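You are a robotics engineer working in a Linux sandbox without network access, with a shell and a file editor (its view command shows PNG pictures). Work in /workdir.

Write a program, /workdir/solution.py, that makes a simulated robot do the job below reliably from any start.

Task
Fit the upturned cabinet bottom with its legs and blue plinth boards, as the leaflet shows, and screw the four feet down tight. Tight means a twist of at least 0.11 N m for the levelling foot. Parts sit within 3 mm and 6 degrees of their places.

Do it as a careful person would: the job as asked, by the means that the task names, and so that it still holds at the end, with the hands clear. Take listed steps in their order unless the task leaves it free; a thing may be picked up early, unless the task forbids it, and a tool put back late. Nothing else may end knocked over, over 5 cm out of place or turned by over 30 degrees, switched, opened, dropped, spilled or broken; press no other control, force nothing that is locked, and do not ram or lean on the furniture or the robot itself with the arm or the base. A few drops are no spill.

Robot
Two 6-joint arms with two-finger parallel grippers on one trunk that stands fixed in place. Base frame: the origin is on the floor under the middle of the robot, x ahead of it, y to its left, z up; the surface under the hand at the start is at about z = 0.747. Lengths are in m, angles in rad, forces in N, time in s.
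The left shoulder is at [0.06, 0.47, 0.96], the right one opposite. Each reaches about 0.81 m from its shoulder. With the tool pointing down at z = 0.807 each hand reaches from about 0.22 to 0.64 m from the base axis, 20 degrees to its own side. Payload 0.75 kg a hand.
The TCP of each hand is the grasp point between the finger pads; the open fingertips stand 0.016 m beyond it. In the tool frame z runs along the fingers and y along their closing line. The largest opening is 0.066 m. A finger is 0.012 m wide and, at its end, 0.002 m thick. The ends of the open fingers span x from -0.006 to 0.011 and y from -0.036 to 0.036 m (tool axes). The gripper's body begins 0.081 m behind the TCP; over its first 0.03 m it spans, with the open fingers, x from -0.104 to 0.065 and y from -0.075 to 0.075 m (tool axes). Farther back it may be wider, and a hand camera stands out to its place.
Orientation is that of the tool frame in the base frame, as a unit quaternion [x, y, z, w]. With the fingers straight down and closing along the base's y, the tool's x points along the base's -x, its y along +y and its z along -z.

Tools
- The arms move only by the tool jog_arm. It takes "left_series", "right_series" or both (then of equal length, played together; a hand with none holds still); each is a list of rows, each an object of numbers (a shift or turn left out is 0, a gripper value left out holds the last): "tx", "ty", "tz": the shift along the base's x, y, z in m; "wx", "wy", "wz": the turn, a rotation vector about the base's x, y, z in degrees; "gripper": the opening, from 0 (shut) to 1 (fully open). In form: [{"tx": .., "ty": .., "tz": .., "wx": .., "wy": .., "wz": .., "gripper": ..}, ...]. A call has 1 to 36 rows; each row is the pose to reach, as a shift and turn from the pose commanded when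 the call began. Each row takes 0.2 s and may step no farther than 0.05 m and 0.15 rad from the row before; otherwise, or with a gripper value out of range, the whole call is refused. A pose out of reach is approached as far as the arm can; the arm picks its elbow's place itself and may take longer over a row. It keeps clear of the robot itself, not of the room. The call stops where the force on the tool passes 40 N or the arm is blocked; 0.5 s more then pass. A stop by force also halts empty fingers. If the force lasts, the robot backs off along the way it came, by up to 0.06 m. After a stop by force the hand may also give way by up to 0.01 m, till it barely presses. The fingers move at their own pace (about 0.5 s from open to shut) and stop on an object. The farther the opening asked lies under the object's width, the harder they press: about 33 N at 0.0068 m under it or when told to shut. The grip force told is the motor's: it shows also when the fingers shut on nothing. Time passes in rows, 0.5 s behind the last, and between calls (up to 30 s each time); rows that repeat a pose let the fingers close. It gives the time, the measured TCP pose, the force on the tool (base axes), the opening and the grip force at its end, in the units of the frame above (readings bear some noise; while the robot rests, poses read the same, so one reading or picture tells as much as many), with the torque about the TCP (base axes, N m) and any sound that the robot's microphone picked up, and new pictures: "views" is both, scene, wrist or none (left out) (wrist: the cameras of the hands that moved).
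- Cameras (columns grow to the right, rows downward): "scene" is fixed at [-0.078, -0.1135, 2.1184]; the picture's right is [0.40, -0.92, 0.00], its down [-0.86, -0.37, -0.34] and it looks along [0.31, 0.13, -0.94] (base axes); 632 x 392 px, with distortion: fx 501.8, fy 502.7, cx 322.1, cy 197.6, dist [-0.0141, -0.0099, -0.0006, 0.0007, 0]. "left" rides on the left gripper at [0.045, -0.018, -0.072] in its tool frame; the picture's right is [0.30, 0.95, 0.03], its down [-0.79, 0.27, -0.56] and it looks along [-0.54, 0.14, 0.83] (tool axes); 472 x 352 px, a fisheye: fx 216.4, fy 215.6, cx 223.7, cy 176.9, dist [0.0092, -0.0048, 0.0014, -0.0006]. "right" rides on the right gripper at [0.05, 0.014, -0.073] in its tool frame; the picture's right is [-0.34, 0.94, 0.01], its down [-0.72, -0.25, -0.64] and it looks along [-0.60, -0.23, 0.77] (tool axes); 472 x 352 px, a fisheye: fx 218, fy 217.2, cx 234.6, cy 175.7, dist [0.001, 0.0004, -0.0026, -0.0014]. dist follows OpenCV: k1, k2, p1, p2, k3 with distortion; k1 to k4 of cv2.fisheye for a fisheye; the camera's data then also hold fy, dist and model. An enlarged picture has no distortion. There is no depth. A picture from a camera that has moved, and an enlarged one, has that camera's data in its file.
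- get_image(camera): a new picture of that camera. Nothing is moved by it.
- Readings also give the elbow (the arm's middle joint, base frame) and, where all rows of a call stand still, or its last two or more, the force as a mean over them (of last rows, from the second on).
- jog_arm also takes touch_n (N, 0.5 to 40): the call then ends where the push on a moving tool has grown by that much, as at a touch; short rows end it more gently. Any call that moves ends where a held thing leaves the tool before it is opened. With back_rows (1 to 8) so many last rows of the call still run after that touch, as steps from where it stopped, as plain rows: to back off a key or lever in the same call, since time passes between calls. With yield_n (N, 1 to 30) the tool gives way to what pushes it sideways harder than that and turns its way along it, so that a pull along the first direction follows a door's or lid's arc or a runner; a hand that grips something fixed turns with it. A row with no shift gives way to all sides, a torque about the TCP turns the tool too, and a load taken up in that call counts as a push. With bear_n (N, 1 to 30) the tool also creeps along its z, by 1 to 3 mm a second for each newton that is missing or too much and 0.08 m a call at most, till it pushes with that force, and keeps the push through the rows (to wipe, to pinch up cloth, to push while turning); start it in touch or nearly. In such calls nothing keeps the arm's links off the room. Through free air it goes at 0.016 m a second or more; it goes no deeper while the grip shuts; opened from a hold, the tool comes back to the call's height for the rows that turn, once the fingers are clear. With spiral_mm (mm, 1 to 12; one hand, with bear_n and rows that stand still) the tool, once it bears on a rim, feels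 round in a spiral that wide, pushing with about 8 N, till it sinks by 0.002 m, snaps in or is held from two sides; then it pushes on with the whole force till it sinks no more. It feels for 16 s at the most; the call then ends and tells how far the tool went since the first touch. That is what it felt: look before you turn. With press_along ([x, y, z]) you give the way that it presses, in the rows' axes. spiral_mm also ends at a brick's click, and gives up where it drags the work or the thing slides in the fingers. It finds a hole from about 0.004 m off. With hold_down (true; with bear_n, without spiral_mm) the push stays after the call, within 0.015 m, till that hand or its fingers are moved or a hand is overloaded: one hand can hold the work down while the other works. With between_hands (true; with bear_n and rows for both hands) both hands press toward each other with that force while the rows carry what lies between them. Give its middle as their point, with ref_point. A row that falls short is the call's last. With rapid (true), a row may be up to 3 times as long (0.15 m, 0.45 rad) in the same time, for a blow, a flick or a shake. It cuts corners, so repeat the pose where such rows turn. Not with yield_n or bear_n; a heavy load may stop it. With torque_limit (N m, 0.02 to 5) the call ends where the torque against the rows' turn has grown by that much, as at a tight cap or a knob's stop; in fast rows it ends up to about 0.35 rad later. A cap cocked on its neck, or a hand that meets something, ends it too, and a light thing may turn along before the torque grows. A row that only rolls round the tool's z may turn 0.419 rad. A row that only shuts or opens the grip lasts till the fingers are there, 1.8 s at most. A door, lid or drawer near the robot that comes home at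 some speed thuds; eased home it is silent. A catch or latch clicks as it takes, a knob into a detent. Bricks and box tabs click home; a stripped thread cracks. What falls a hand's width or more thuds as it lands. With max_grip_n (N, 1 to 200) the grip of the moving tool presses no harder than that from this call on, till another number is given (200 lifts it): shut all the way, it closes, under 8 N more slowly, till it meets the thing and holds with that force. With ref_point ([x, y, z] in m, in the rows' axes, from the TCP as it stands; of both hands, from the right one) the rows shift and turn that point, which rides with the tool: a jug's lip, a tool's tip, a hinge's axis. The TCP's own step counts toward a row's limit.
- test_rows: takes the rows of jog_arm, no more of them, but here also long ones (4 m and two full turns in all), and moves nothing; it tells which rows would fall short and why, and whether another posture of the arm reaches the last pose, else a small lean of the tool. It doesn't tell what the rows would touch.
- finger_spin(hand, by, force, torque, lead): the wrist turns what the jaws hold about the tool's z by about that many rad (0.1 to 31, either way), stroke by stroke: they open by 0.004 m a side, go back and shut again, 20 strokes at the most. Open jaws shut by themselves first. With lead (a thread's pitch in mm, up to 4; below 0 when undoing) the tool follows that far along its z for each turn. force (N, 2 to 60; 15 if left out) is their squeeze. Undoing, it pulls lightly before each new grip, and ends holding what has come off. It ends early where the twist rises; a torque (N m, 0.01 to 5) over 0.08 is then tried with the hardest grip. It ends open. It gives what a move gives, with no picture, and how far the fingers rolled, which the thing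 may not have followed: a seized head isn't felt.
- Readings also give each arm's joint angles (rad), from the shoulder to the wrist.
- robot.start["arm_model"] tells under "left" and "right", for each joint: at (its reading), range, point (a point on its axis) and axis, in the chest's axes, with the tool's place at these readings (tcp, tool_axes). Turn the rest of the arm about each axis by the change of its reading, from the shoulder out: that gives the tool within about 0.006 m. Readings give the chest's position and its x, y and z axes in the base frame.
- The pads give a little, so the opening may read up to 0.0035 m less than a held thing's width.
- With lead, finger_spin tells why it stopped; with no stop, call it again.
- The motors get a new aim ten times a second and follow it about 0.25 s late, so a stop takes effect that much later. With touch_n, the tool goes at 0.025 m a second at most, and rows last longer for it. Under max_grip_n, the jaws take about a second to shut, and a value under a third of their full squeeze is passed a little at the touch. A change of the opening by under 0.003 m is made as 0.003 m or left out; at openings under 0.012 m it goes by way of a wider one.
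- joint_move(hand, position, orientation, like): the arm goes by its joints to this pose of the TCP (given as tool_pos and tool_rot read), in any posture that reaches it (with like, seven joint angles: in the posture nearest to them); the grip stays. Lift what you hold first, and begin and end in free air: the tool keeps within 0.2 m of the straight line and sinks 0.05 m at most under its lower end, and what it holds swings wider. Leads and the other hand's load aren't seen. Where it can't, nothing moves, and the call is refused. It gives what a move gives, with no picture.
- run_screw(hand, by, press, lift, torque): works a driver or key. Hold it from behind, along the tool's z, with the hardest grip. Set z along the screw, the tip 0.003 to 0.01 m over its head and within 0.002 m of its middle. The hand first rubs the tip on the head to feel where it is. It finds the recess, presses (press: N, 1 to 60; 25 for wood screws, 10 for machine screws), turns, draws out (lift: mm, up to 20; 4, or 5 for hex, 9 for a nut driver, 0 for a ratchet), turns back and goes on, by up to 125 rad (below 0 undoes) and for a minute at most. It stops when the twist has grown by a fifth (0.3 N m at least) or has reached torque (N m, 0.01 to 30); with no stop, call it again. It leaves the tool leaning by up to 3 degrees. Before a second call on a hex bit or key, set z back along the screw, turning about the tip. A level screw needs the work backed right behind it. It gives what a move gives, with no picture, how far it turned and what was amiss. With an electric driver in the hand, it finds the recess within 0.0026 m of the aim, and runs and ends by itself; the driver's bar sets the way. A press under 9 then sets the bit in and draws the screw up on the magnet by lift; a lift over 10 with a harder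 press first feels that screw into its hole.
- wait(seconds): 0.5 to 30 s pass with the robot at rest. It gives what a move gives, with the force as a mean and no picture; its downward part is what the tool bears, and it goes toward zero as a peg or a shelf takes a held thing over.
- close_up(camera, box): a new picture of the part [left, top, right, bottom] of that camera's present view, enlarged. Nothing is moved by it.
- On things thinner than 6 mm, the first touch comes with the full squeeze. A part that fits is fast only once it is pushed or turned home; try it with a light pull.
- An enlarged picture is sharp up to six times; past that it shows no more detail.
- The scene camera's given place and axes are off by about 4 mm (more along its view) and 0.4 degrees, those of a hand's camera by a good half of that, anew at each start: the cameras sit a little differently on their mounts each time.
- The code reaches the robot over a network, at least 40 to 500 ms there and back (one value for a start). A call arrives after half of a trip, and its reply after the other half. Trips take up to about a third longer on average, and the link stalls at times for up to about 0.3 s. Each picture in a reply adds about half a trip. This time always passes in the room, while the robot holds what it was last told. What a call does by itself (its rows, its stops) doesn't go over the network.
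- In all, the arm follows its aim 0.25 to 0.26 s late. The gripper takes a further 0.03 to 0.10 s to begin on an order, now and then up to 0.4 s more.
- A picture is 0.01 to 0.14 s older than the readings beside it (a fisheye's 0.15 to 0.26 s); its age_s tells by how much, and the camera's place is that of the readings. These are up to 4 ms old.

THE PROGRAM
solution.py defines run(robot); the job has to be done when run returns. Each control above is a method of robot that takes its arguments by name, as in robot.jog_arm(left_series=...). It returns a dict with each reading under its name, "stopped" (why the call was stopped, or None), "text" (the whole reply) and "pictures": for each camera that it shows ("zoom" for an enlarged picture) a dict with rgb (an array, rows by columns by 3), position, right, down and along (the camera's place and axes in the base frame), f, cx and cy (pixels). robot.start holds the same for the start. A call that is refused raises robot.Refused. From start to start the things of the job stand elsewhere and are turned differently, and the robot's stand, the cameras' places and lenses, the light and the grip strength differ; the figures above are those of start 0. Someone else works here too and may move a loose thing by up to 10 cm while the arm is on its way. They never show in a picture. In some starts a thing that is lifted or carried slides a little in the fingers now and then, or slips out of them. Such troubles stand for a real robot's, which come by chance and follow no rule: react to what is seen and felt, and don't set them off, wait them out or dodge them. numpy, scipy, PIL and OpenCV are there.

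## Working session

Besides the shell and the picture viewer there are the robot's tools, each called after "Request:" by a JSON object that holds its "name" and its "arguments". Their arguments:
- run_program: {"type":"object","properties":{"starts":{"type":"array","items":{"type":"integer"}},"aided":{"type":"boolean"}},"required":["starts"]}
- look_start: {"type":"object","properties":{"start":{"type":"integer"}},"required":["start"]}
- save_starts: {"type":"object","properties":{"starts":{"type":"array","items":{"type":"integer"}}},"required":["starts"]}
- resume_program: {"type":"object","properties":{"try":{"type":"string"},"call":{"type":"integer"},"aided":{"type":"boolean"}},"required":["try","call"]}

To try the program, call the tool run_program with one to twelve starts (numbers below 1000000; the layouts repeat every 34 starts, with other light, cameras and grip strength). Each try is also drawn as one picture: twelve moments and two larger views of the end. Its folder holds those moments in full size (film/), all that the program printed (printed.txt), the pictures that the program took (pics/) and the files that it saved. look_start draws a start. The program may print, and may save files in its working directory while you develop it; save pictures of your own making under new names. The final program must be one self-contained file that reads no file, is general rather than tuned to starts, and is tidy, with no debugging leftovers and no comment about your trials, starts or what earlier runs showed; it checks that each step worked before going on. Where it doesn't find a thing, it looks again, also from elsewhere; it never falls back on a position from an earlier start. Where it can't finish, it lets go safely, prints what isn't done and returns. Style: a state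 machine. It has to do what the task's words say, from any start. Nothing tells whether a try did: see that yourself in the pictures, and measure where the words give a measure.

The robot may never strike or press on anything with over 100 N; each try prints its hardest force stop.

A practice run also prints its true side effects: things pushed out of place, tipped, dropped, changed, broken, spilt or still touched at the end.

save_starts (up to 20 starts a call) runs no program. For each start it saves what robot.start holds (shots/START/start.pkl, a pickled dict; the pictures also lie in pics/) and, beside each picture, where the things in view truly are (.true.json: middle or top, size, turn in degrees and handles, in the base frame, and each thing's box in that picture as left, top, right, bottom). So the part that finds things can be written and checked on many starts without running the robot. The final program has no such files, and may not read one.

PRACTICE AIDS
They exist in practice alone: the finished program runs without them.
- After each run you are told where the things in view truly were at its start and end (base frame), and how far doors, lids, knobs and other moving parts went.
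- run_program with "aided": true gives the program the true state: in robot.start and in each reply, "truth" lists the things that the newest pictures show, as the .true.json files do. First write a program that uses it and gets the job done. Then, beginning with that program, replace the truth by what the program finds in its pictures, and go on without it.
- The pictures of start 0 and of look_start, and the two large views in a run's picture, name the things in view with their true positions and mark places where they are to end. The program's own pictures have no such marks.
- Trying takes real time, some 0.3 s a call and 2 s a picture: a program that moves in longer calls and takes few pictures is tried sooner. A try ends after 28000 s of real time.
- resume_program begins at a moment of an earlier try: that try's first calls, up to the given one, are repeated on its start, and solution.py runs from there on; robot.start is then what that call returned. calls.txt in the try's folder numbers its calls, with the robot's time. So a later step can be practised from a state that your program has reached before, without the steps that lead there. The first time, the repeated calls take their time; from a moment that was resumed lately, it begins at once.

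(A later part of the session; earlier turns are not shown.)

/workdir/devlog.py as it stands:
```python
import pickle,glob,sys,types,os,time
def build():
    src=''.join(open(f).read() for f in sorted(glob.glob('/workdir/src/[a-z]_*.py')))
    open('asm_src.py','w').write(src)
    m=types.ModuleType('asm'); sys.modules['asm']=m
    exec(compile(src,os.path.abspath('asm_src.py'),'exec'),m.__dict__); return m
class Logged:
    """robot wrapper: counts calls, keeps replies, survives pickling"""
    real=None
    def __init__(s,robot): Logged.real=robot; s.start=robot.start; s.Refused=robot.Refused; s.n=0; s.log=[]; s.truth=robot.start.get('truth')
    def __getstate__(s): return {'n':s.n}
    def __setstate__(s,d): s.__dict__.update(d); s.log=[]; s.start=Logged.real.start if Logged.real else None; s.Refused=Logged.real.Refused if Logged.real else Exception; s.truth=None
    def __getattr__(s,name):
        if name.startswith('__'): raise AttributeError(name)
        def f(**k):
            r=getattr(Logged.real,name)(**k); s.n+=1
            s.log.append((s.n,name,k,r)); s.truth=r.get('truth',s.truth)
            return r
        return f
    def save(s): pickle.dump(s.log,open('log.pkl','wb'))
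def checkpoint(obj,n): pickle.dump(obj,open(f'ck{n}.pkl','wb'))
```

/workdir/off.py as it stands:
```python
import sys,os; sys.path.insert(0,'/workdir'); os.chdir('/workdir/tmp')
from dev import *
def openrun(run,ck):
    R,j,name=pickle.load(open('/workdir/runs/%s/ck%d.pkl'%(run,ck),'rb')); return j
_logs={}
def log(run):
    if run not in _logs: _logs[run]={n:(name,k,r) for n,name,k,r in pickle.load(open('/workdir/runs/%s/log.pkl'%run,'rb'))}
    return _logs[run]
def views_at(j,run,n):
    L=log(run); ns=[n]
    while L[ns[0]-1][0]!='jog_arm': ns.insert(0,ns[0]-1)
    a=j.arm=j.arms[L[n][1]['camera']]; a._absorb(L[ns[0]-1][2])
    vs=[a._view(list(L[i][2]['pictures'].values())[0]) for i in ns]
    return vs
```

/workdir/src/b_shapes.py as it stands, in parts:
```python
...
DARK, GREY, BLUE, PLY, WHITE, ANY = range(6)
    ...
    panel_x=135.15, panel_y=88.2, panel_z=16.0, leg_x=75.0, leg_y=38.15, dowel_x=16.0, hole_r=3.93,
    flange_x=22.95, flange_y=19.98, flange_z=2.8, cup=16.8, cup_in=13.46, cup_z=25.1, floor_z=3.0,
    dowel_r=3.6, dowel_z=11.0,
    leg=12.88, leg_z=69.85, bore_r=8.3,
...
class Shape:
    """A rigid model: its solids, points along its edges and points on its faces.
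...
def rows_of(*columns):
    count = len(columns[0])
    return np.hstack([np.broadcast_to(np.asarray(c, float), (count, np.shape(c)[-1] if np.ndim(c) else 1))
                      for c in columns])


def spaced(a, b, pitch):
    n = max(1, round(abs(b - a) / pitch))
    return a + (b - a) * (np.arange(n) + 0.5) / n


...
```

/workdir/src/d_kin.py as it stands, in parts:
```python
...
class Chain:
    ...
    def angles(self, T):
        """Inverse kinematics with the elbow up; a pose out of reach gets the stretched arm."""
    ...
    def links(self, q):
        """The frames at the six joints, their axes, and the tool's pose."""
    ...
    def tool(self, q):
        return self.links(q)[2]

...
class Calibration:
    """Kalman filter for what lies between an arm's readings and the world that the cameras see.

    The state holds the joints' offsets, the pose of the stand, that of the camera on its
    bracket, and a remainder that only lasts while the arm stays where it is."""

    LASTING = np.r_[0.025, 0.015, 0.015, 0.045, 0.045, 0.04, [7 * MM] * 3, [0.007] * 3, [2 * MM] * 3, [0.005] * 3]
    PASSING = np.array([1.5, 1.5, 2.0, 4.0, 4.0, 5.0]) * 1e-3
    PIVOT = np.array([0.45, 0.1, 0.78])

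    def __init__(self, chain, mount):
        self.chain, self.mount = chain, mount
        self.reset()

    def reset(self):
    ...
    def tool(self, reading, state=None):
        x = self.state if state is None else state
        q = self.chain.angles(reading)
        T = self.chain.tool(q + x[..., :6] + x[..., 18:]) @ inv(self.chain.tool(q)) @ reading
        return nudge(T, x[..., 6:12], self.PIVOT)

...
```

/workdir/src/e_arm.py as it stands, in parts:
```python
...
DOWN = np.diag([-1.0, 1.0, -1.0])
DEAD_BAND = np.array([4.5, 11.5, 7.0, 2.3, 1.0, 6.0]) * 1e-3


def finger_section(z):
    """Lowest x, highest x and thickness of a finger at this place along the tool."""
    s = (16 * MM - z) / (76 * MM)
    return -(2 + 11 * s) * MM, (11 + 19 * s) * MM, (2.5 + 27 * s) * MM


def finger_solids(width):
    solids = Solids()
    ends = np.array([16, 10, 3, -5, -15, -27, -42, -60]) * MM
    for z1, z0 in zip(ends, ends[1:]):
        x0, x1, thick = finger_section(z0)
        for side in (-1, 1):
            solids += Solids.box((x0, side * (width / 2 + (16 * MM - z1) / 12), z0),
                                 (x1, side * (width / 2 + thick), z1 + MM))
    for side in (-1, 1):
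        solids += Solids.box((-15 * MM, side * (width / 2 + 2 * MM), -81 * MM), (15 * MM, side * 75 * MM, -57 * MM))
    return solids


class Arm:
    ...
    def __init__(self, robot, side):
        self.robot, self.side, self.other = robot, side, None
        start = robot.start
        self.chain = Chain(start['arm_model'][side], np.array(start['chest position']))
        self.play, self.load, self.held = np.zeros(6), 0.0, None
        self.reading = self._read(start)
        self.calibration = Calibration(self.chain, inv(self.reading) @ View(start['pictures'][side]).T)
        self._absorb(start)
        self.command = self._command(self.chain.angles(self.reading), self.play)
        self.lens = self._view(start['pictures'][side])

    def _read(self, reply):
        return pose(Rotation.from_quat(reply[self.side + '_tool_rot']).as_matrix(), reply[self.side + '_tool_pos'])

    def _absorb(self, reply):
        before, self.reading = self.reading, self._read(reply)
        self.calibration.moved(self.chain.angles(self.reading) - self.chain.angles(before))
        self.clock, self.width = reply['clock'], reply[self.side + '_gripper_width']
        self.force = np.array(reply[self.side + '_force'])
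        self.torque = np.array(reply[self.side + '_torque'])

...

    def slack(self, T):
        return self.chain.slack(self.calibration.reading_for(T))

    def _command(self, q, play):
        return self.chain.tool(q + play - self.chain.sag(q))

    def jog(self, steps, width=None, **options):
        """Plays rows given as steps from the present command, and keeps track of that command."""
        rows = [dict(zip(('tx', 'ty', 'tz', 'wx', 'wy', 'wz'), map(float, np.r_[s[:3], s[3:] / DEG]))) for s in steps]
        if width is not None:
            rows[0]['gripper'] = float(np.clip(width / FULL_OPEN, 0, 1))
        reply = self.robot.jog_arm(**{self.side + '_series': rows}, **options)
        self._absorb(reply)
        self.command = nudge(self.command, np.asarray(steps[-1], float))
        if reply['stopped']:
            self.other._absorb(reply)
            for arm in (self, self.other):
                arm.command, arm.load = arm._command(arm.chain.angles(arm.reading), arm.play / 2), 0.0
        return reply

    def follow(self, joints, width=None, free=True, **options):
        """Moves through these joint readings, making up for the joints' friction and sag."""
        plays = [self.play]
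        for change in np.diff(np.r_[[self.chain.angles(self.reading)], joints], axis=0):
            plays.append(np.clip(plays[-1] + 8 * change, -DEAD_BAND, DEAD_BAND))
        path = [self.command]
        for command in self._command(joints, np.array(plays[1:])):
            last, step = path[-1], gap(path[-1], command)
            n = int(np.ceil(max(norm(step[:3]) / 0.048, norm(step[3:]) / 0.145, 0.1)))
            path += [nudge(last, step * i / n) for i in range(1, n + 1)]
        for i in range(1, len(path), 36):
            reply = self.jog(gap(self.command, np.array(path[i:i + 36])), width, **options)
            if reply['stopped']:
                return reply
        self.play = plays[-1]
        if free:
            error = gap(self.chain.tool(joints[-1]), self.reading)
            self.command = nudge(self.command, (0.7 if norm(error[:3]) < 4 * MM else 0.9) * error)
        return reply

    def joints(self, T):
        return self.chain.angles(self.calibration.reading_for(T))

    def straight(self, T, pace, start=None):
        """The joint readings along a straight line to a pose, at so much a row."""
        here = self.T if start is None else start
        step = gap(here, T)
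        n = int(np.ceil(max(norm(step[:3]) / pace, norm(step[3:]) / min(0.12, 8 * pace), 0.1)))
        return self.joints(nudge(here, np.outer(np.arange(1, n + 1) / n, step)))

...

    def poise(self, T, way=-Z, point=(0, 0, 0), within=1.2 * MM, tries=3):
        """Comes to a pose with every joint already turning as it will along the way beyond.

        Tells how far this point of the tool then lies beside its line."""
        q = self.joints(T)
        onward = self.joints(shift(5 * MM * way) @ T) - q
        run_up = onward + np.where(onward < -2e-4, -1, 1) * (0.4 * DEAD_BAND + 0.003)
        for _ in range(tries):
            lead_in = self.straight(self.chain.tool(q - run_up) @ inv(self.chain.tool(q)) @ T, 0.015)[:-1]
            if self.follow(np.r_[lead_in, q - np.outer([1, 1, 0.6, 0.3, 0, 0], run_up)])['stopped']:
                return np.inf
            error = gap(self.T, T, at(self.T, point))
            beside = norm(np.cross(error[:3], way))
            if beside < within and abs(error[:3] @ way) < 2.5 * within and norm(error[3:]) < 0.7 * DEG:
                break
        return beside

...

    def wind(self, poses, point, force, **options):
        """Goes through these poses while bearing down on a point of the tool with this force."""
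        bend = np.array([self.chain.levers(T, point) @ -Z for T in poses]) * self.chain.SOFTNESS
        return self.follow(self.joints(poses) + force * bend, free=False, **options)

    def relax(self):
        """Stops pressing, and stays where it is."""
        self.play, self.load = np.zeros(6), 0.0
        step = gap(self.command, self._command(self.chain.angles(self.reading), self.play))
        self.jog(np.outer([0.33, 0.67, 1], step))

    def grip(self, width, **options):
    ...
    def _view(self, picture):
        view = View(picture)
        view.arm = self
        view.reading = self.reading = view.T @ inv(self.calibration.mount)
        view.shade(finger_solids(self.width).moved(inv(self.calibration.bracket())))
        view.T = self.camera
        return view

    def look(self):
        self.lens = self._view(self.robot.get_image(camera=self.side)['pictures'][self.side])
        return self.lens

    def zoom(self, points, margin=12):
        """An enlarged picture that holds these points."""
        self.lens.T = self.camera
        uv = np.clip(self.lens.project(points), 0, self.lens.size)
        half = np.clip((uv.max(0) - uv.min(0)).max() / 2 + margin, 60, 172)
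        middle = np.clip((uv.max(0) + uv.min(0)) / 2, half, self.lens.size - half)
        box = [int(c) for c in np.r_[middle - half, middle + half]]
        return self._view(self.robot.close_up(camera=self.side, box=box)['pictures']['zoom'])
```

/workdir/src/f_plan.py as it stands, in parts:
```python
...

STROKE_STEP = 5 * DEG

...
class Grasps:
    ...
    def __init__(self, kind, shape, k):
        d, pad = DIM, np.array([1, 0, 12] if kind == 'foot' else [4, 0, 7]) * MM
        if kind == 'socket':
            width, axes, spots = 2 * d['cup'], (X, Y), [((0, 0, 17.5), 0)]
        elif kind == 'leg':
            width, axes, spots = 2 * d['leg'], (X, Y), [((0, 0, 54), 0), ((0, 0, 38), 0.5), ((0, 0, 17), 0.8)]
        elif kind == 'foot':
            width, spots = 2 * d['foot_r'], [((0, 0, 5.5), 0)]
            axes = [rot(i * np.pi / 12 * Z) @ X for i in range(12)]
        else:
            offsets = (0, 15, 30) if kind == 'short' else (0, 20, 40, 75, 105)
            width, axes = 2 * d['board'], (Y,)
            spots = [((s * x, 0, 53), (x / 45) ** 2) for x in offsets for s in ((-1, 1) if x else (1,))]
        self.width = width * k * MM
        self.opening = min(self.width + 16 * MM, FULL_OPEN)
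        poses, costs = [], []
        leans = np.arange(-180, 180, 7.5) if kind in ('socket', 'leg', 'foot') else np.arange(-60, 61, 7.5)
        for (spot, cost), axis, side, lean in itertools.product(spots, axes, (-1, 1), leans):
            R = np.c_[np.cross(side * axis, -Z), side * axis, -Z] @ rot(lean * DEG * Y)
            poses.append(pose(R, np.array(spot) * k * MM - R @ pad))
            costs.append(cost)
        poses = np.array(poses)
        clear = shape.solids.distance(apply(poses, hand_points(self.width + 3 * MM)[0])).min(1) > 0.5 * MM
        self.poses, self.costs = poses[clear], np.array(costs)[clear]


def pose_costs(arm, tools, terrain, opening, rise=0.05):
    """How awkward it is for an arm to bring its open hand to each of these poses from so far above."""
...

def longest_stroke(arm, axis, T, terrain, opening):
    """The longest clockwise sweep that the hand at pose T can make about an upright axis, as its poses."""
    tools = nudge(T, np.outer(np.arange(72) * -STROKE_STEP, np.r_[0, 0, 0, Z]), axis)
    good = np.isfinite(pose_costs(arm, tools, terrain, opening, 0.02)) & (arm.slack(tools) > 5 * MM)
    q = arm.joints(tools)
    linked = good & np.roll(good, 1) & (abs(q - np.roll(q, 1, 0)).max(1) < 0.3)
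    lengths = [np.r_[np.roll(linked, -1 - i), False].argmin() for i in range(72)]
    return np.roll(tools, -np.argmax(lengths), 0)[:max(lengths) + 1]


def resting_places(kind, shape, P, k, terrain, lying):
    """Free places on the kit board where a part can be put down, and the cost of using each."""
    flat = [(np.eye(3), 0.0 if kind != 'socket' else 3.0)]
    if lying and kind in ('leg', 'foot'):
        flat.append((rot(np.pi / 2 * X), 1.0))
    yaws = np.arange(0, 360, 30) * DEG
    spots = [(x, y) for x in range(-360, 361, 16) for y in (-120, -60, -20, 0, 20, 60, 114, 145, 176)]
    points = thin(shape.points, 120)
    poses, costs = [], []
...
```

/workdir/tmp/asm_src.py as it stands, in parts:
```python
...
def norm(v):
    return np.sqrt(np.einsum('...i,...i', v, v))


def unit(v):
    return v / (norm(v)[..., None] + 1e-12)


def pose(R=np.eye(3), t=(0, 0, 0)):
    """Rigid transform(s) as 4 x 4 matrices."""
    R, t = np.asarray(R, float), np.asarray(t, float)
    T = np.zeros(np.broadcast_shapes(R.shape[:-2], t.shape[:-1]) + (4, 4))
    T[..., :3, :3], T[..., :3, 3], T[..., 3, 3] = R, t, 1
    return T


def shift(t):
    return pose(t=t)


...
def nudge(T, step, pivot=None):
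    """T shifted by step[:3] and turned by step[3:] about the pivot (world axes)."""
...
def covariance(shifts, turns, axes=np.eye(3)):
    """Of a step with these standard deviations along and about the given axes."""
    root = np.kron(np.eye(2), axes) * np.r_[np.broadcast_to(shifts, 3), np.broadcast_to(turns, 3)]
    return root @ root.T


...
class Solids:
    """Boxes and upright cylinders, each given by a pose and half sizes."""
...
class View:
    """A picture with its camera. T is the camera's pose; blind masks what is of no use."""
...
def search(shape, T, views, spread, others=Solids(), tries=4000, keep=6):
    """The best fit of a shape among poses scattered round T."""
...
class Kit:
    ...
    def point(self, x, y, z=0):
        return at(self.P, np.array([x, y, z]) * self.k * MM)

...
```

View /workdir/tmp/m.png

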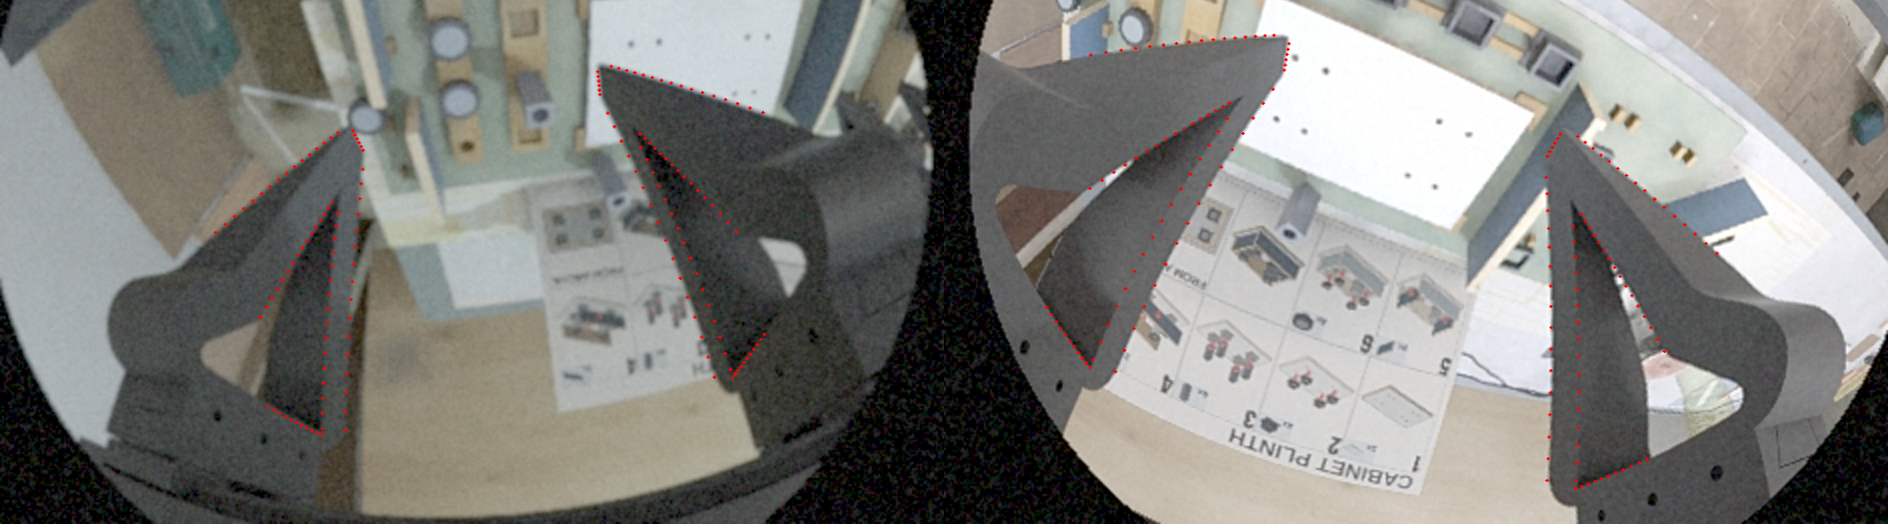

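```bash
cd /workdir; cp -r src tmp/src_019; python - <<'E'
def sub(f,a,b,n=1):
    s=open(f).read(); assert s.count(a)>=1,(f,a); open(f,'w').write(s.replace(a,b) if n==0 else s.replace(a,b,n))
def between(f,a,b,new):
    s=open(f).read(); i=s.index(a); k=s.index(b,i); open(f,'w').write(s[:i]+new+s[k:])
f='src/b_shapes.py'
sub(f,"flange_z=2.8, cup=16.8, cup_in=13.46, cup_z=25.1, floor_z=3.0","flange_z=3.8, cup=16.8, cup_in=13.46, cup_z=26.0, floor_z=4.0")
sub(f,"dowel_z=11.0","dowel_z=10.0")
f='src/d_kin.py'
sub(f,"[7 * MM] * 3, [0.007] * 3, [2 * MM] * 3, [0.005] * 3]","[7 * MM] * 3, [0.007] * 3, [0.4 * MM] * 3, [0.003] * 3]")
sub(f,"        self.chain, self.mount = chain, mount\n","        self.chain, self.mount = chain, mount\n")
sub(f,'''    def slack(self, T):
        """How far, in metres''','''    def wrist_step(self, T, point, error, way):
        """The turns of the wrist's joints that undo an error across the way and about it."""
        axes = self.links(self.angles(T))[1]
        slope = np.c_[np.cross(way, self.levers(T, point)), axes @ way][3:].T
        return np.r_[0, 0, 0, np.linalg.lstsq(slope, np.r_[np.cross(way, error[:3]), error[3:] @ way], rcond=None)[0]]

    def slack(self, T):
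        """How far, in metres''')
f='src/e_arm.py'
between(f,"def finger_section","def finger_solids",'''# The ends of a finger's straight edges in millimetres, in the tool's frame with y counted from the pad.
FINGER_EDGES = np.array([[(-1.53, 0, 15.01), (-27.18, 7.01, -56.71)], [(-1.5, 0, 15.62), (8.0, 0, 15.74)],
                         [(8.55, 1.75, 15.41), (17.24, 20.81, -28.21)], [(1.08, 2.12, -5.17), (-17.66, 7.17, -57.69)],
                         [(2.76, 2.22, -5.39), (10.69, 6.05, -44.87)], [(-16.0, 7.07, -56.01), (3.0, 7.21, -56.02)]])


def finger_wires(width):
    rows = []
    for side in (-1, 1):
        for a, b in (FINGER_EDGES * MM + width / 2 * Y) * [1, side, 1]:
            points = a + np.outer(spaced(0.08, 0.92, min(0.14, 2.5 * MM / norm(b - a))), b - a)
            rows.append(rows_of(points, unit(b - a), -side * Y, -side * Y, 0))
    return Shape(edges=np.vstack(rows), faces=rows_of([(0.05, 0, -0.07)], Z, ANY))


def finger_section(z):
    """Lowest x, highest x and thickness of a finger at this place along the tool."""
    d = 16 * MM - z
    return -2 * MM - 0.35 * d, 9.5 * MM + 0.23 * d, min(2.2 * MM + 0.43 * d, 30 * MM)


''')
sub(f,"DEAD_BAND = np.array([4.5, 11.5, 7.0, 2.3, 1.0, 6.0]) * 1e-3\n\n\n#","DEAD_BAND = np.array([4.5, 11.5, 7.0, 2.3, 1.0, 6.0]) * 1e-3\n\n#")
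sub(f,"(16 * MM - z1) / 12","(16 * MM - z1) / 11")
between(f,"        self.calibration = Calibration(","    def _read(",'''        self.told_mount = inv(self.reading) @ View(start['pictures'][side]).T
        self.calibration = Calibration(self.chain, self.told_mount)
        self._absorb(start)
        self._anchor()
        self.lens = self._view(start['pictures'][side])

''')
sub(f,'''    def jog(self, steps''','''    def _anchor(self):
        """Takes the place where the arm has come to rest as the one that it was sent to."""
        self.aim = self.chain.angles(self.reading)
        self.command = self._command(self.aim, self.play)

    def jog(self, steps''')
sub(f,'''                arm.command, arm.load = arm._command(arm.chain.angles(arm.reading), arm.play / 2), 0.0
''','''                arm.play, arm.load = arm.play / 2, 0.0
                arm._anchor()
''')
sub(f,"np.r_[[self.chain.angles(self.reading)], joints]","np.r_[[self.aim], joints]")
sub(f,'''        self.play = plays[-1]
        if free:
''','''        self.play, self.aim = plays[-1], self.chain.angles(self.reading) if free else joints[-1]
        if free:
''')
between(f,"    def poise(","    def wind(",'''    def poise(self, T, way=-Z, point=(0, 0, 0), tries=3):
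        """Comes to a pose with every joint already turning as it will along the way beyond."""
        q = self.joints(T)
        onward = self.joints(shift(5 * MM * way) @ T) - q
        run_up = onward + np.where(onward < -2e-4, -1, 1) * (0.4 * DEAD_BAND + 0.003)
        for _ in range(tries):
            lead_in = self.straight(self.chain.tool(q - run_up) @ inv(self.chain.tool(q)) @ T, 0.015)[:-1]
            if self.follow(np.r_[lead_in, q - np.outer([1, 1, 0.6, 0.3, 0, 0], run_up)])['stopped']:
                break
            error = gap(self.T, T, at(self.T, point))
            if norm(np.cross(error[:3], way)) < 1.8 * MM and abs(error[:3] @ way) < 2.5 * MM and norm(error[3:]) < 0.7 * DEG:
                break
        self._anchor()

    def trim(self, T, way=-Z, point=(0, 0, 0), within=0.3 * MM, tries=3):
        """Brings a point of the tool onto its line by the wrist alone, whose joints have little friction."""
        for _ in range(tries):
            error = gap(self.T, T, at(self.T, point))
            if not within < np.hypot(norm(np.cross(error[:3], way)), 0.06 * error[3:] @ way) < 6 * MM:
                break
            self.follow(np.array([self.aim + self.chain.wrist_step(self.reading, point, error, way)]), free=False)
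        self._anchor()

    def push(self, distance, point, force, step):
        """Goes so far down, pressing harder where it is held up, up to this force.

        Each joint is led by what the force bends it, so that nothing is shoved sideways."""
        T = shift(-distance * Z) @ self.T
        levers = self.chain.levers(T, point) @ -Z
        bend, steering = levers * self.chain.SOFTNESS, np.zeros(6)
        stiffness = 1 / (levers @ bend)
        for _ in range(40):
            left = (at(self.T, point) - at(T, point))[2]
            if self.load >= force or left < 0.5 * MM:
                break
            stride, held_up = min(step, (force - self.load) / stiffness + MM, left + MM), min(self.load / 4, 0.6)
            q = self.joints(shift((left - (1 - held_up) * stride) * Z) @ T)
            q = q + steering + bend * (self.load + stiffness * held_up * stride)
            if self.follow(np.array([q, q]), free=False)['stopped']:
                break
            error = gap(self.T, T, at(self.T, point))
            self.load = max(0.0, self.load + stiffness * (stride - left - error[2]))
            if self.load < 2:
                steering += 0.5 * self.chain.wrist_step(self.reading, point, error, Z)

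''')
sub(f,'''        self.play, self.load = np.zeros(6), 0.0
        step = gap(self.command, self._command(self.chain.angles(self.reading), self.play))
        self.jog(np.outer([0.33, 0.67, 1], step))
''','''        self.play, self.load, self.aim = np.zeros(6), 0.0, self.chain.angles(self.reading)
        self.jog(np.outer([0.33, 0.67, 1], gap(self.command, self._command(self.aim, self.play))))
''')
sub(f,"view.T @ inv(self.calibration.mount)","view.T @ inv(self.told_mount)")
sub(f,'''    def zoom(self''','''    def gauge(self):
        """Measures by the fingers how the camera truly sits on the hand; tells whether it saw them."""
        view = self.look()
        view.T, view.riders = self.told_mount, Solids()
        fit = search(finger_wires(self.width), pose(), [view], covariance(2.7 * MM, 0.005), tries=8000)
        if fit.score > 0.72:
            self.calibration.mount = inv(fit.T) @ self.told_mount
        return fit.score > 0.72

    def zoom(self''')

f='src/f_plan.py'
sub(f,"STROKE_STEP = 5 * DEG","STROKE_STEP = 4 * DEG")
sub(f,"np.array([1, 0, 12] if kind == 'foot' else [4, 0, 7]) * MM","np.array([2, 0, 12] if kind == 'foot' else [3, 0, 7]) * MM")
sub(f,"[((0, 0, 5.5), 0)]","[((0, 0, 6), 0)]")
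between(f,"def longest_stroke","def resting_places",'''def sweep(T, axis, angles):
    """The poses that T passes in turning clockwise about the upright line through a point."""
    return nudge(T, np.outer(angles, np.r_[0, 0, 0, -Z]), axis)


def run_lengths(good):
    """For each place round a circle: how many good places follow one another from there on."""
    return np.cumprod([np.roll(good, -i, 0) for i in range(len(good))], 0).sum(0)


def longest_stroke(arm, T, axis, terrain, opening):
    """The first pose and the angle of the longest sweep that the hand at pose T can make."""
    tools = sweep(T, axis, np.arange(0, 2 * np.pi - 1e-6, STROKE_STEP))
    lengths = run_lengths(np.isfinite(pose_costs(arm, tools, terrain, opening, 0.035)) & (arm.slack(tools) > 5 * MM))
    return tools[lengths.argmax()], (lengths.max() - 1) * STROKE_STEP


''')
E
cat > tmp/ed.py <<'E'
def sub(f,a,b,n=1):
    f='/workdir/'+f; s=open(f).read(); assert s.count(a)>=1,(f,a); open(f,'w').write(s.replace(a,b) if n==0 else s.replace(a,b,n))
def between(f,a,b,new):
    f='/workdir/'+f; s=open(f).read(); i=s.index(a); k=s.index(b,i+1) if b else len(s); open(f,'w').write(s[:i]+new+s[k:])
E
grep -n "mount" src/*.py
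```

```text
src/d_kin.py:95:    def __init__(self, chain, mount):
src/d_kin.py:96:        self.chain, self.mount = chain, mount
src/d_kin.py:110:        return nudge(self.mount, (self.state if state is None else state)[..., 12:18])
src/e_arm.py:52:        self.told_mount = inv(self.reading) @ View(start['pictures'][side]).T
src/e_arm.py:53:        self.calibration = Calibration(self.chain, self.told_mount)
src/e_arm.py:145:        mount = self.calibration.mount
src/e_arm.py:148:        poses = pose(R, target - R @ at(mount, distance * unit(np.array([0, -0.33, 1]))))
src/e_arm.py:223:        view.reading = self.reading = view.T @ inv(self.told_mount)
src/e_arm.py:235:        view.T, view.riders = self.told_mount, Solids()
src/e_arm.py:238:            self.calibration.mount = inv(fit.T) @ self.told_mount
```

```bash
cd /workdir && ls && wc -l src/*.py dev.py ex.py off.py && cat src/a_geom.py src/b_shapes.py
```

```text
__pycache__
camlib.py
dev.py
devarm.py
devlib.py
devlog.py
dv.py
ex.py
lg.py
off.py
pics
runs
sh.py
shots
solution.py
src
start0
tmp
tr.py
  175 src/a_geom.py
  191 src/b_shapes.py
  241 src/c_vision.py
  151 src/d_kin.py
  248 src/e_arm.py
  194 src/f_plan.py
  213 src/g_find.py
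  116 src/h_kit.py
  348 src/i_job.py
   70 dev.py
   54 ex.py
   14 off.py
 2015 total
import functools
import itertools

import cv2
import numpy as np
from scipy.optimize import least_squares
from scipy.spatial.transform import Rotation

MM = 1e-3
DEG = np.pi / 180
X, Y, Z = np.eye(3)


# ---------------------------------------------------------------- geometry

def rot(vector):
    return Rotation.from_rotvec(vector).as_matrix()


def rotvec(matrix):
    return Rotation.from_matrix(matrix).as_rotvec()


def norm(v):
    return np.sqrt(np.einsum('...i,...i', v, v))


def unit(v):
    return v / (norm(v)[..., None] + 1e-12)


def pose(R=np.eye(3), t=(0, 0, 0)):
    """Rigid transform(s) as 4 x 4 matrices."""
    R, t = np.asarray(R, float), np.asarray(t, float)
    T = np.zeros(np.broadcast_shapes(R.shape[:-2], t.shape[:-1]) + (4, 4))
    T[..., :3, :3], T[..., :3, 3], T[..., 3, 3] = R, t, 1
    return T


def shift(t):
    return pose(t=t)


def turn(vector):
    return pose(rot(vector))


def inv(T):
    R = np.swapaxes(T[..., :3, :3], -1, -2)
    return pose(R, -(R @ T[..., :3, 3:])[..., 0])


def apply(T, points):
    return points @ np.swapaxes(T[..., :3, :3], -1, -2) + T[..., None, :3, 3]


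def at(T, point):
    return T[..., :3, :3] @ np.asarray(point, float) + T[..., :3, 3]


def nudge(T, step, pivot=None):
    """T shifted by step[:3] and turned by step[3:] about the pivot (world axes)."""
    step = np.asarray(step, float)
    pivot = T[..., :3, 3] if pivot is None else pivot
    Q = rot(step[..., 3:])
    arm = (Q @ (T[..., :3, 3] - pivot)[..., None])[..., 0]
    return pose(Q @ T[..., :3, :3], pivot + arm + step[..., :3])


def gap(A, B, pivot=None):
    """The step for which nudge(A, step, pivot) is B."""
    pivot = A[..., :3, 3] if pivot is None else pivot
    D = B @ inv(A)
    moved = (D[..., :3, :3] @ pivot[..., None])[..., 0] + D[..., :3, 3]
    return np.concatenate([moved - pivot, rotvec(D[..., :3, :3])], -1)


def covariance(shifts, turns, axes=np.eye(3)):
    """Of a step with these standard deviations along and about the given axes."""
    root = np.kron(np.eye(2), axes) * np.r_[np.broadcast_to(shifts, 3), np.broadcast_to(turns, 3)]
    return root @ root.T


def skew(v):
    return np.cross(np.eye(3), v)


def angle_between(a, b):
    return np.arccos(np.clip((unit(a) * unit(b)).sum(-1), -1, 1))


def align(a, b):
    """The smallest rotation vector that turns direction a into b."""
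    return unit(np.cross(a, b)) * angle_between(a, b)


def heading(v):
    return np.arctan2(v[..., 1], v[..., 0])


def wrap(angle, period=2 * np.pi):
    return (angle + period / 2) % period - period / 2


def all_ways(count):
    """Directions spread evenly over the sphere."""
    i = np.arange(count) + 0.5
    z, a = 1 - 2 * i / count, i * np.pi * (3 - 5 ** 0.5)
    return np.c_[np.sqrt(1 - z * z) * np.cos(a), np.sqrt(1 - z * z) * np.sin(a), z]


class Solids:
    """Boxes and upright cylinders, each given by a pose and half sizes."""

    def __init__(self, T=(), half=(), is_round=()):
        self.T = np.reshape(np.asarray(T, float), (-1, 4, 4))
        self.half = np.reshape(np.asarray(half, float), (-1, 3))
        self.is_round = np.asarray(is_round, bool)

    @staticmethod
    def box(low, high, is_round=False):
        low, high = np.asarray(low, float), np.asarray(high, float)
        return Solids(shift((low + high) / 2), abs(high - low) / 2, [is_round])

    def __add__(self, other):
        return Solids(np.r_[self.T, other.T], np.r_[self.half, other.half],
                      np.r_[self.is_round, other.is_round])

    def __len__(self):
        return len(self.half)

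    def moved(self, T):
        return Solids(T @ self.T, self.half, self.is_round)

    def scaled(self, k):
        return Solids(pose(self.T[:, :3, :3], self.T[:, :3, 3] * k), self.half * k, self.is_round)

    def near(self, point, radius):
        keep = self.distances(np.reshape(point, (1, 3)))[:, 0] < radius
        return Solids(self.T[keep], self.half[keep], self.is_round[keep])

    def distances(self, points):
        """Signed distance of every point from every solid."""
        p = apply(inv(self.T), points)
        d = abs(p) - self.half[:, None]
        r = self.is_round
        d[r, :, 0] = np.hypot(p[r, :, 0], p[r, :, 1]) - self.half[r, :1]
        d[r, :, 1] = -1
        return norm(np.maximum(d, 0)) + np.minimum(d.max(-1), 0)

    def distance(self, points):
        if not len(self):
            return np.ones(points.shape[:-1])
        return self.distances(points.reshape(-1, 3)).min(0).reshape(points.shape[:-1])

    def hide(self, eye, points):
        """Which of the points lie behind a solid, as seen from the eye."""
        if not len(self):
            return np.zeros(len(points), bool)
        back = inv(self.T)
        e = apply(back, eye[None])
        d = apply(back, points) - e
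        d[abs(d) < 1e-9] = 1e-9
        h = self.half[:, None]
        a, b = (-h - e) / d, (h - e) / d
        enter, leave = np.minimum(a, b), np.maximum(a, b)
        r = self.is_round
        if r.any():
            dd = (d[r, :, :2] ** 2).sum(-1)
            mid = -(d[r, :, :2] * e[r, :, :2]).sum(-1) / dd
            disc = mid ** 2 - ((e[r, :, :2] ** 2).sum(-1) - h[r, :, 0] ** 2) / dd
            root = np.where(disc > 0, np.sqrt(abs(disc)), -1)
            enter[r, :, :2], leave[r, :, :2] = (mid - root)[..., None], (mid + root)[..., None]
        enter, leave = enter.max(-1), leave.min(-1)
        return ((enter < leave) & (leave > 0) & (enter < 1)).any(0)


# ---------------------------------------------------------------- models of the kit

DARK, GREY, BLUE, PLY, WHITE, ANY = range(6)

# The kit's proportions in millimetres. Its true size is measured at run time.
DIM = dict(
    panel_x=135.15, panel_y=88.2, panel_z=16.0, leg_x=75.0, leg_y=38.15, dowel_x=16.0, hole_r=3.93,
    flange_x=22.95, flange_y=19.98, flange_z=3.8, cup=16.8, cup_in=13.46, cup_z=26.0, floor_z=4.0,
    dowel_r=3.6, dowel_z=10.0,
    leg=12.88, leg_z=69.85, bore_r=8.3,
    foot_r=21.03, lobe=0.62, foot_z=11.8, disc_r=14.73, stem_r=7.0, stem_z=14.1,
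    long_x=126.75, board=5.98, board_z=69.7, groove_x=112.1, groove=6.5, groove_y=2.1,
    collar_y=30.08, collar=17.18, collar_in=13.91, collar_low=37.9, collar_high=49.6,
    short_x=64.95)
LOBES = 14


class Shape:
    """A rigid model: its solids, points along its edges and points on its faces.

    An edge row holds point, tangent, the normals of the two faces and whether it
    only shows as an outline. A face row holds point, normal and material."""

    def __init__(self, solids=Solids(), edges=np.zeros((0, 13)), faces=np.zeros((0, 7))):
        self.solids, self.edges, self.faces = solids, edges, faces

    def __add__(self, other):
        return Shape(self.solids + other.solids, np.r_[self.edges, other.edges],
                     np.r_[self.faces, other.faces])

    def moved(self, T):
        edges, faces = self.edges.copy(), self.faces.copy()
        for rows, count in ((edges, 4), (faces, 2)):
            for i in range(count):
                rows[:, 3 * i:3 * i + 3] = rows[:, 3 * i:3 * i + 3] @ T[:3, :3].T
            rows[:, :3] += T[:3, 3]
        return Shape(self.solids.moved(T), edges, faces)

    def scaled(self, k):
        edges, faces = self.edges.copy(), self.faces.copy()
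        edges[:, :3] *= k
        faces[:, :3] *= k
        return Shape(self.solids.scaled(k), edges, faces)

    def fused(self):
        """Without the edges and faces that vanish where the solids meet."""
        p, a, b = self.edges[:, :3], self.edges[:, 6:9], self.edges[:, 9:12]
        filled = [self.solids.distance(p + 0.2 * (i * a + j * b)) < 0
                  for i, j in ((1, 1), (1, -1), (-1, 1))]
        square = abs(a).max(1) * abs(b).max(1) - abs((a * b).sum(1)) > 0.999
        keep = ~square | ~np.any(filled, 0)
        free = self.solids.distance(self.faces[:, :3] + 0.3 * self.faces[:, 3:6]) > 0
        return Shape(self.solids, self.edges[keep], self.faces[free])

    def middle(self):
        return (self.faces[:, :3].min(0) + self.faces[:, :3].max(0)) / 2

    def points(self):
        return np.r_[self.edges[:, :3], self.faces[:, :3]]

    def corners(self):
        return self.points[np.unique((self.points @ all_ways(60).T).argmax(0))]


def rows_of(*columns):
    count = len(columns[0])
    return np.hstack([np.broadcast_to(np.asarray(c, float), (count, np.shape(c)[-1] if np.ndim(c) else 1))
                      for c in columns])


def spaced(a, b, pitch):
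    n = max(1, round(abs(b - a) / pitch))
    return a + (b - a) * (np.arange(n) + 0.5) / n


def block(low, high, paint, pitch=2.3):
    """A box; paint gives one material, or those of its -x, +x, -y, +y, -z and +z faces."""
    ends = np.sort([low, high], 0).T
    paint = np.broadcast_to(paint, 6)
    axes = np.eye(3)
    edges, faces = [], []
    for i, j, k in ((0, 1, 2), (1, 2, 0), (2, 0, 1)):
        for a, b in itertools.product((0, 1), repeat=2):
            p = np.outer(spaced(*ends[i], pitch), axes[i]) + ends[j, a] * axes[j] + ends[k, b] * axes[k]
            edges.append(rows_of(p, axes[i], (2 * a - 1) * axes[j], (2 * b - 1) * axes[k], 0))
        for a in (0, 1):
            p = np.array([ends[i, a] * axes[i] + u * axes[j] + v * axes[k]
                          for u in spaced(*ends[j], 2.4 * pitch) for v in spaced(*ends[k], 2.4 * pitch)])
            faces.append(rows_of(p, (2 * a - 1) * axes[i], paint[2 * i + a]))
    return Shape(Solids.box(low, high), np.vstack(edges), np.vstack(faces))


def frame(centre, outer, inner, z0, z1, paint):
    """Four walls round a square opening."""
    walls = Shape()
    for s in (-1, 1):
        walls += block((s * inner, -outer, z0), (s * outer, outer, z1), paint)
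        walls += block((-inner, s * inner, z0), (inner, s * outer, z1), paint)
    return walls.moved(shift(centre))


def outline(radius, count):
    """Points, tangents and outward normals of a closed curve round the z axis."""
    a = (np.arange(count) + 0.5) * 2 * np.pi / count

    def curve(t):
        return np.c_[np.cos(t), np.sin(t), 0 * t] * np.reshape(radius(t) if callable(radius) else radius, (-1, 1))
    tangent = unit(curve(a + 1e-4) - curve(a - 1e-4))
    return curve(a), tangent, np.cross(tangent, Z)


def circle(radius, z, count=24):
    """The edge of a hole or of a patch in a face that looks up."""
    p, tangent, _ = outline(radius, count)
    return Shape(edges=rows_of(p + z * Z, tangent, Z, Z, 0))


def patch(radii, z, normal, paint):
    p = np.vstack([outline(r, max(3, round(1.3 * r)))[0] for r in radii])
    return Shape(faces=rows_of(p + z * Z, normal, paint))


def drum(radius, core, z0, z1, count, rims):
    """The dark side of a cylinder, with a rim at the ends named in rims (-1, 1)."""
    p, tangent, normal = outline(radius, count)
    edges = [rows_of(p + (z1 if s > 0 else z0) * Z, tangent, normal, s * Z, 0) for s in rims]
    before, after = unit(normal + np.roll(normal, 1, 0)), unit(normal + np.roll(normal, -1, 0))
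    edges += [rows_of(p + z * Z, Z, before, after, 1) for z in spaced(z0, z1, 2.3)]
    faces = [rows_of(p[::3] + z * Z, normal[::3], DARK) for z in spaced(z0, z1, 6)]
    return Shape(Solids.box((-core, -core, z0), (core, core, z1), True), np.vstack(edges), np.vstack(faces))


def build_shapes(d):
    """All parts in millimetres, each with its origin on the face that it sits on."""
    panel = block((-d['panel_x'], -d['panel_y'], -d['panel_z']), (d['panel_x'], d['panel_y'], 0),
                  [ANY] * 5 + [WHITE], 4)
    panel.edges = panel.edges[panel.edges[:, 2] > -0.01]
    for i, j, k in itertools.product((-1, 1), repeat=3):
        panel += circle(d['hole_r'], 0, 16).moved(shift((i * d['leg_x'] + k * d['dowel_x'], j * d['leg_y'], 0)))

    socket = block((-d['flange_x'], -d['flange_y'], 0), (d['flange_x'], d['flange_y'], d['flange_z']), DARK)
    socket = (socket + frame((0, 0, 0), d['cup'], d['cup_in'], d['flange_z'], d['cup_z'], DARK)).fused()
    for s in (-1, 1):
        dowel = drum(d['dowel_r'], d['dowel_r'], -d['dowel_z'] + 2, 0, 18, ())
        socket += (dowel + patch([1], -d['dowel_z'], -Z, DARK)).moved(shift(s * d['dowel_x'] * X))

    leg = block((-d['leg'], -d['leg'], 0), (d['leg'], d['leg'], d['leg_z']), GREY)
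    leg.faces = leg.faces[(leg.faces[:, 5] < 0.5) | (norm(leg.faces[:, :2]) > d['bore_r'] + 2)]
    leg += circle(d['bore_r'], d['leg_z']) + patch([2, 4, 5], d['leg_z'], Z, DARK)

    foot = drum(lambda a: d['foot_r'] + d['lobe'] * np.cos(LOBES * a), d['foot_r'] - d['lobe'],
                0, d['foot_z'], 6 * LOBES, (-1, 1))
    foot += drum(d['stem_r'], d['stem_r'], -d['stem_z'], 0, 24, (-1,)) + circle(d['disc_r'], d['foot_z'], 40)
    foot += patch([3, 7, 11], d['foot_z'], Z, GREY) + patch([16], d['foot_z'], Z, DARK)
    foot += patch([11, 16], 0, -Z, DARK) + patch([4], -d['stem_z'], -Z, DARK)

    t, top, paint = d['board'], d['board_z'], [PLY, PLY, BLUE, ANY, PLY, PLY]
    near, far = d['groove_x'] - d['groove'], d['groove_x'] + d['groove']
    long = block((-d['long_x'], -t, 0), (d['long_x'], d['groove_y'], top), paint, 4)
    for x0, x1 in ((-d['long_x'], -far), (-near, near), (far, d['long_x'])):
        long += block((x0, d['groove_y'], 0), (x1, t, top), paint, 4)
    for s in (-1, 1):
        x, y = s * d['leg_x'], d['collar_y']
        long += frame((x, y, 0), d['collar'], d['collar_in'], d['collar_low'], d['collar_high'], DARK)
        long += block((x - d['collar'], t, d['collar_low']), (x + d['collar'], y - d['collar'], d['collar_high']), DARK)

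    short = block((-d['short_x'], -t, 0), (d['short_x'], t, top), [PLY, PLY, BLUE, BLUE, PLY, PLY], 3)
    return dict(panel=panel, socket=socket, leg=leg, foot=foot, long=long.fused(), short=short)


MAT_Z, TABLE_Z = -16, -27.5


def kit_fittings():
    """The kit board with its trays and pegs, in the panel's frame (+y toward the robot)."""
    boxes = [(-380, 380, -140, 190, MAT_Z), (-135, 135, -88, 88, 0),
             (-144, 144, 128, 136, -4), (-144, 144, 154, 162, -4),
             (-221, -179, -86, 162, -2), (-288, -256, -89, 160, 2)]
    boxes += [(i * 110, i * 146, j * 63, j * 99, -2) for i in (-1, 1) for j in (-1, 1)]
    boxes += [(x - 4, x + 4, y - 8, y + 8, 8) for x in (-329, -350) for y in (135, 66, -25, -94)]
    boxes += [(x - 5, x + 5, y - 8, y + 8, 16) for x in (212, 232, 302, 322) for y in (130, -65)]
    return sum((Solids.box((x0, y0, TABLE_Z), (x1, y1, top)) for x0, x1, y0, y1, top in boxes), Solids())


def leaflet():
    return Solids.box((-235, -4, 0), (235, 0, 380)).moved(pose(rot(38 * DEG * X), (0, -150, TABLE_Z)))
```

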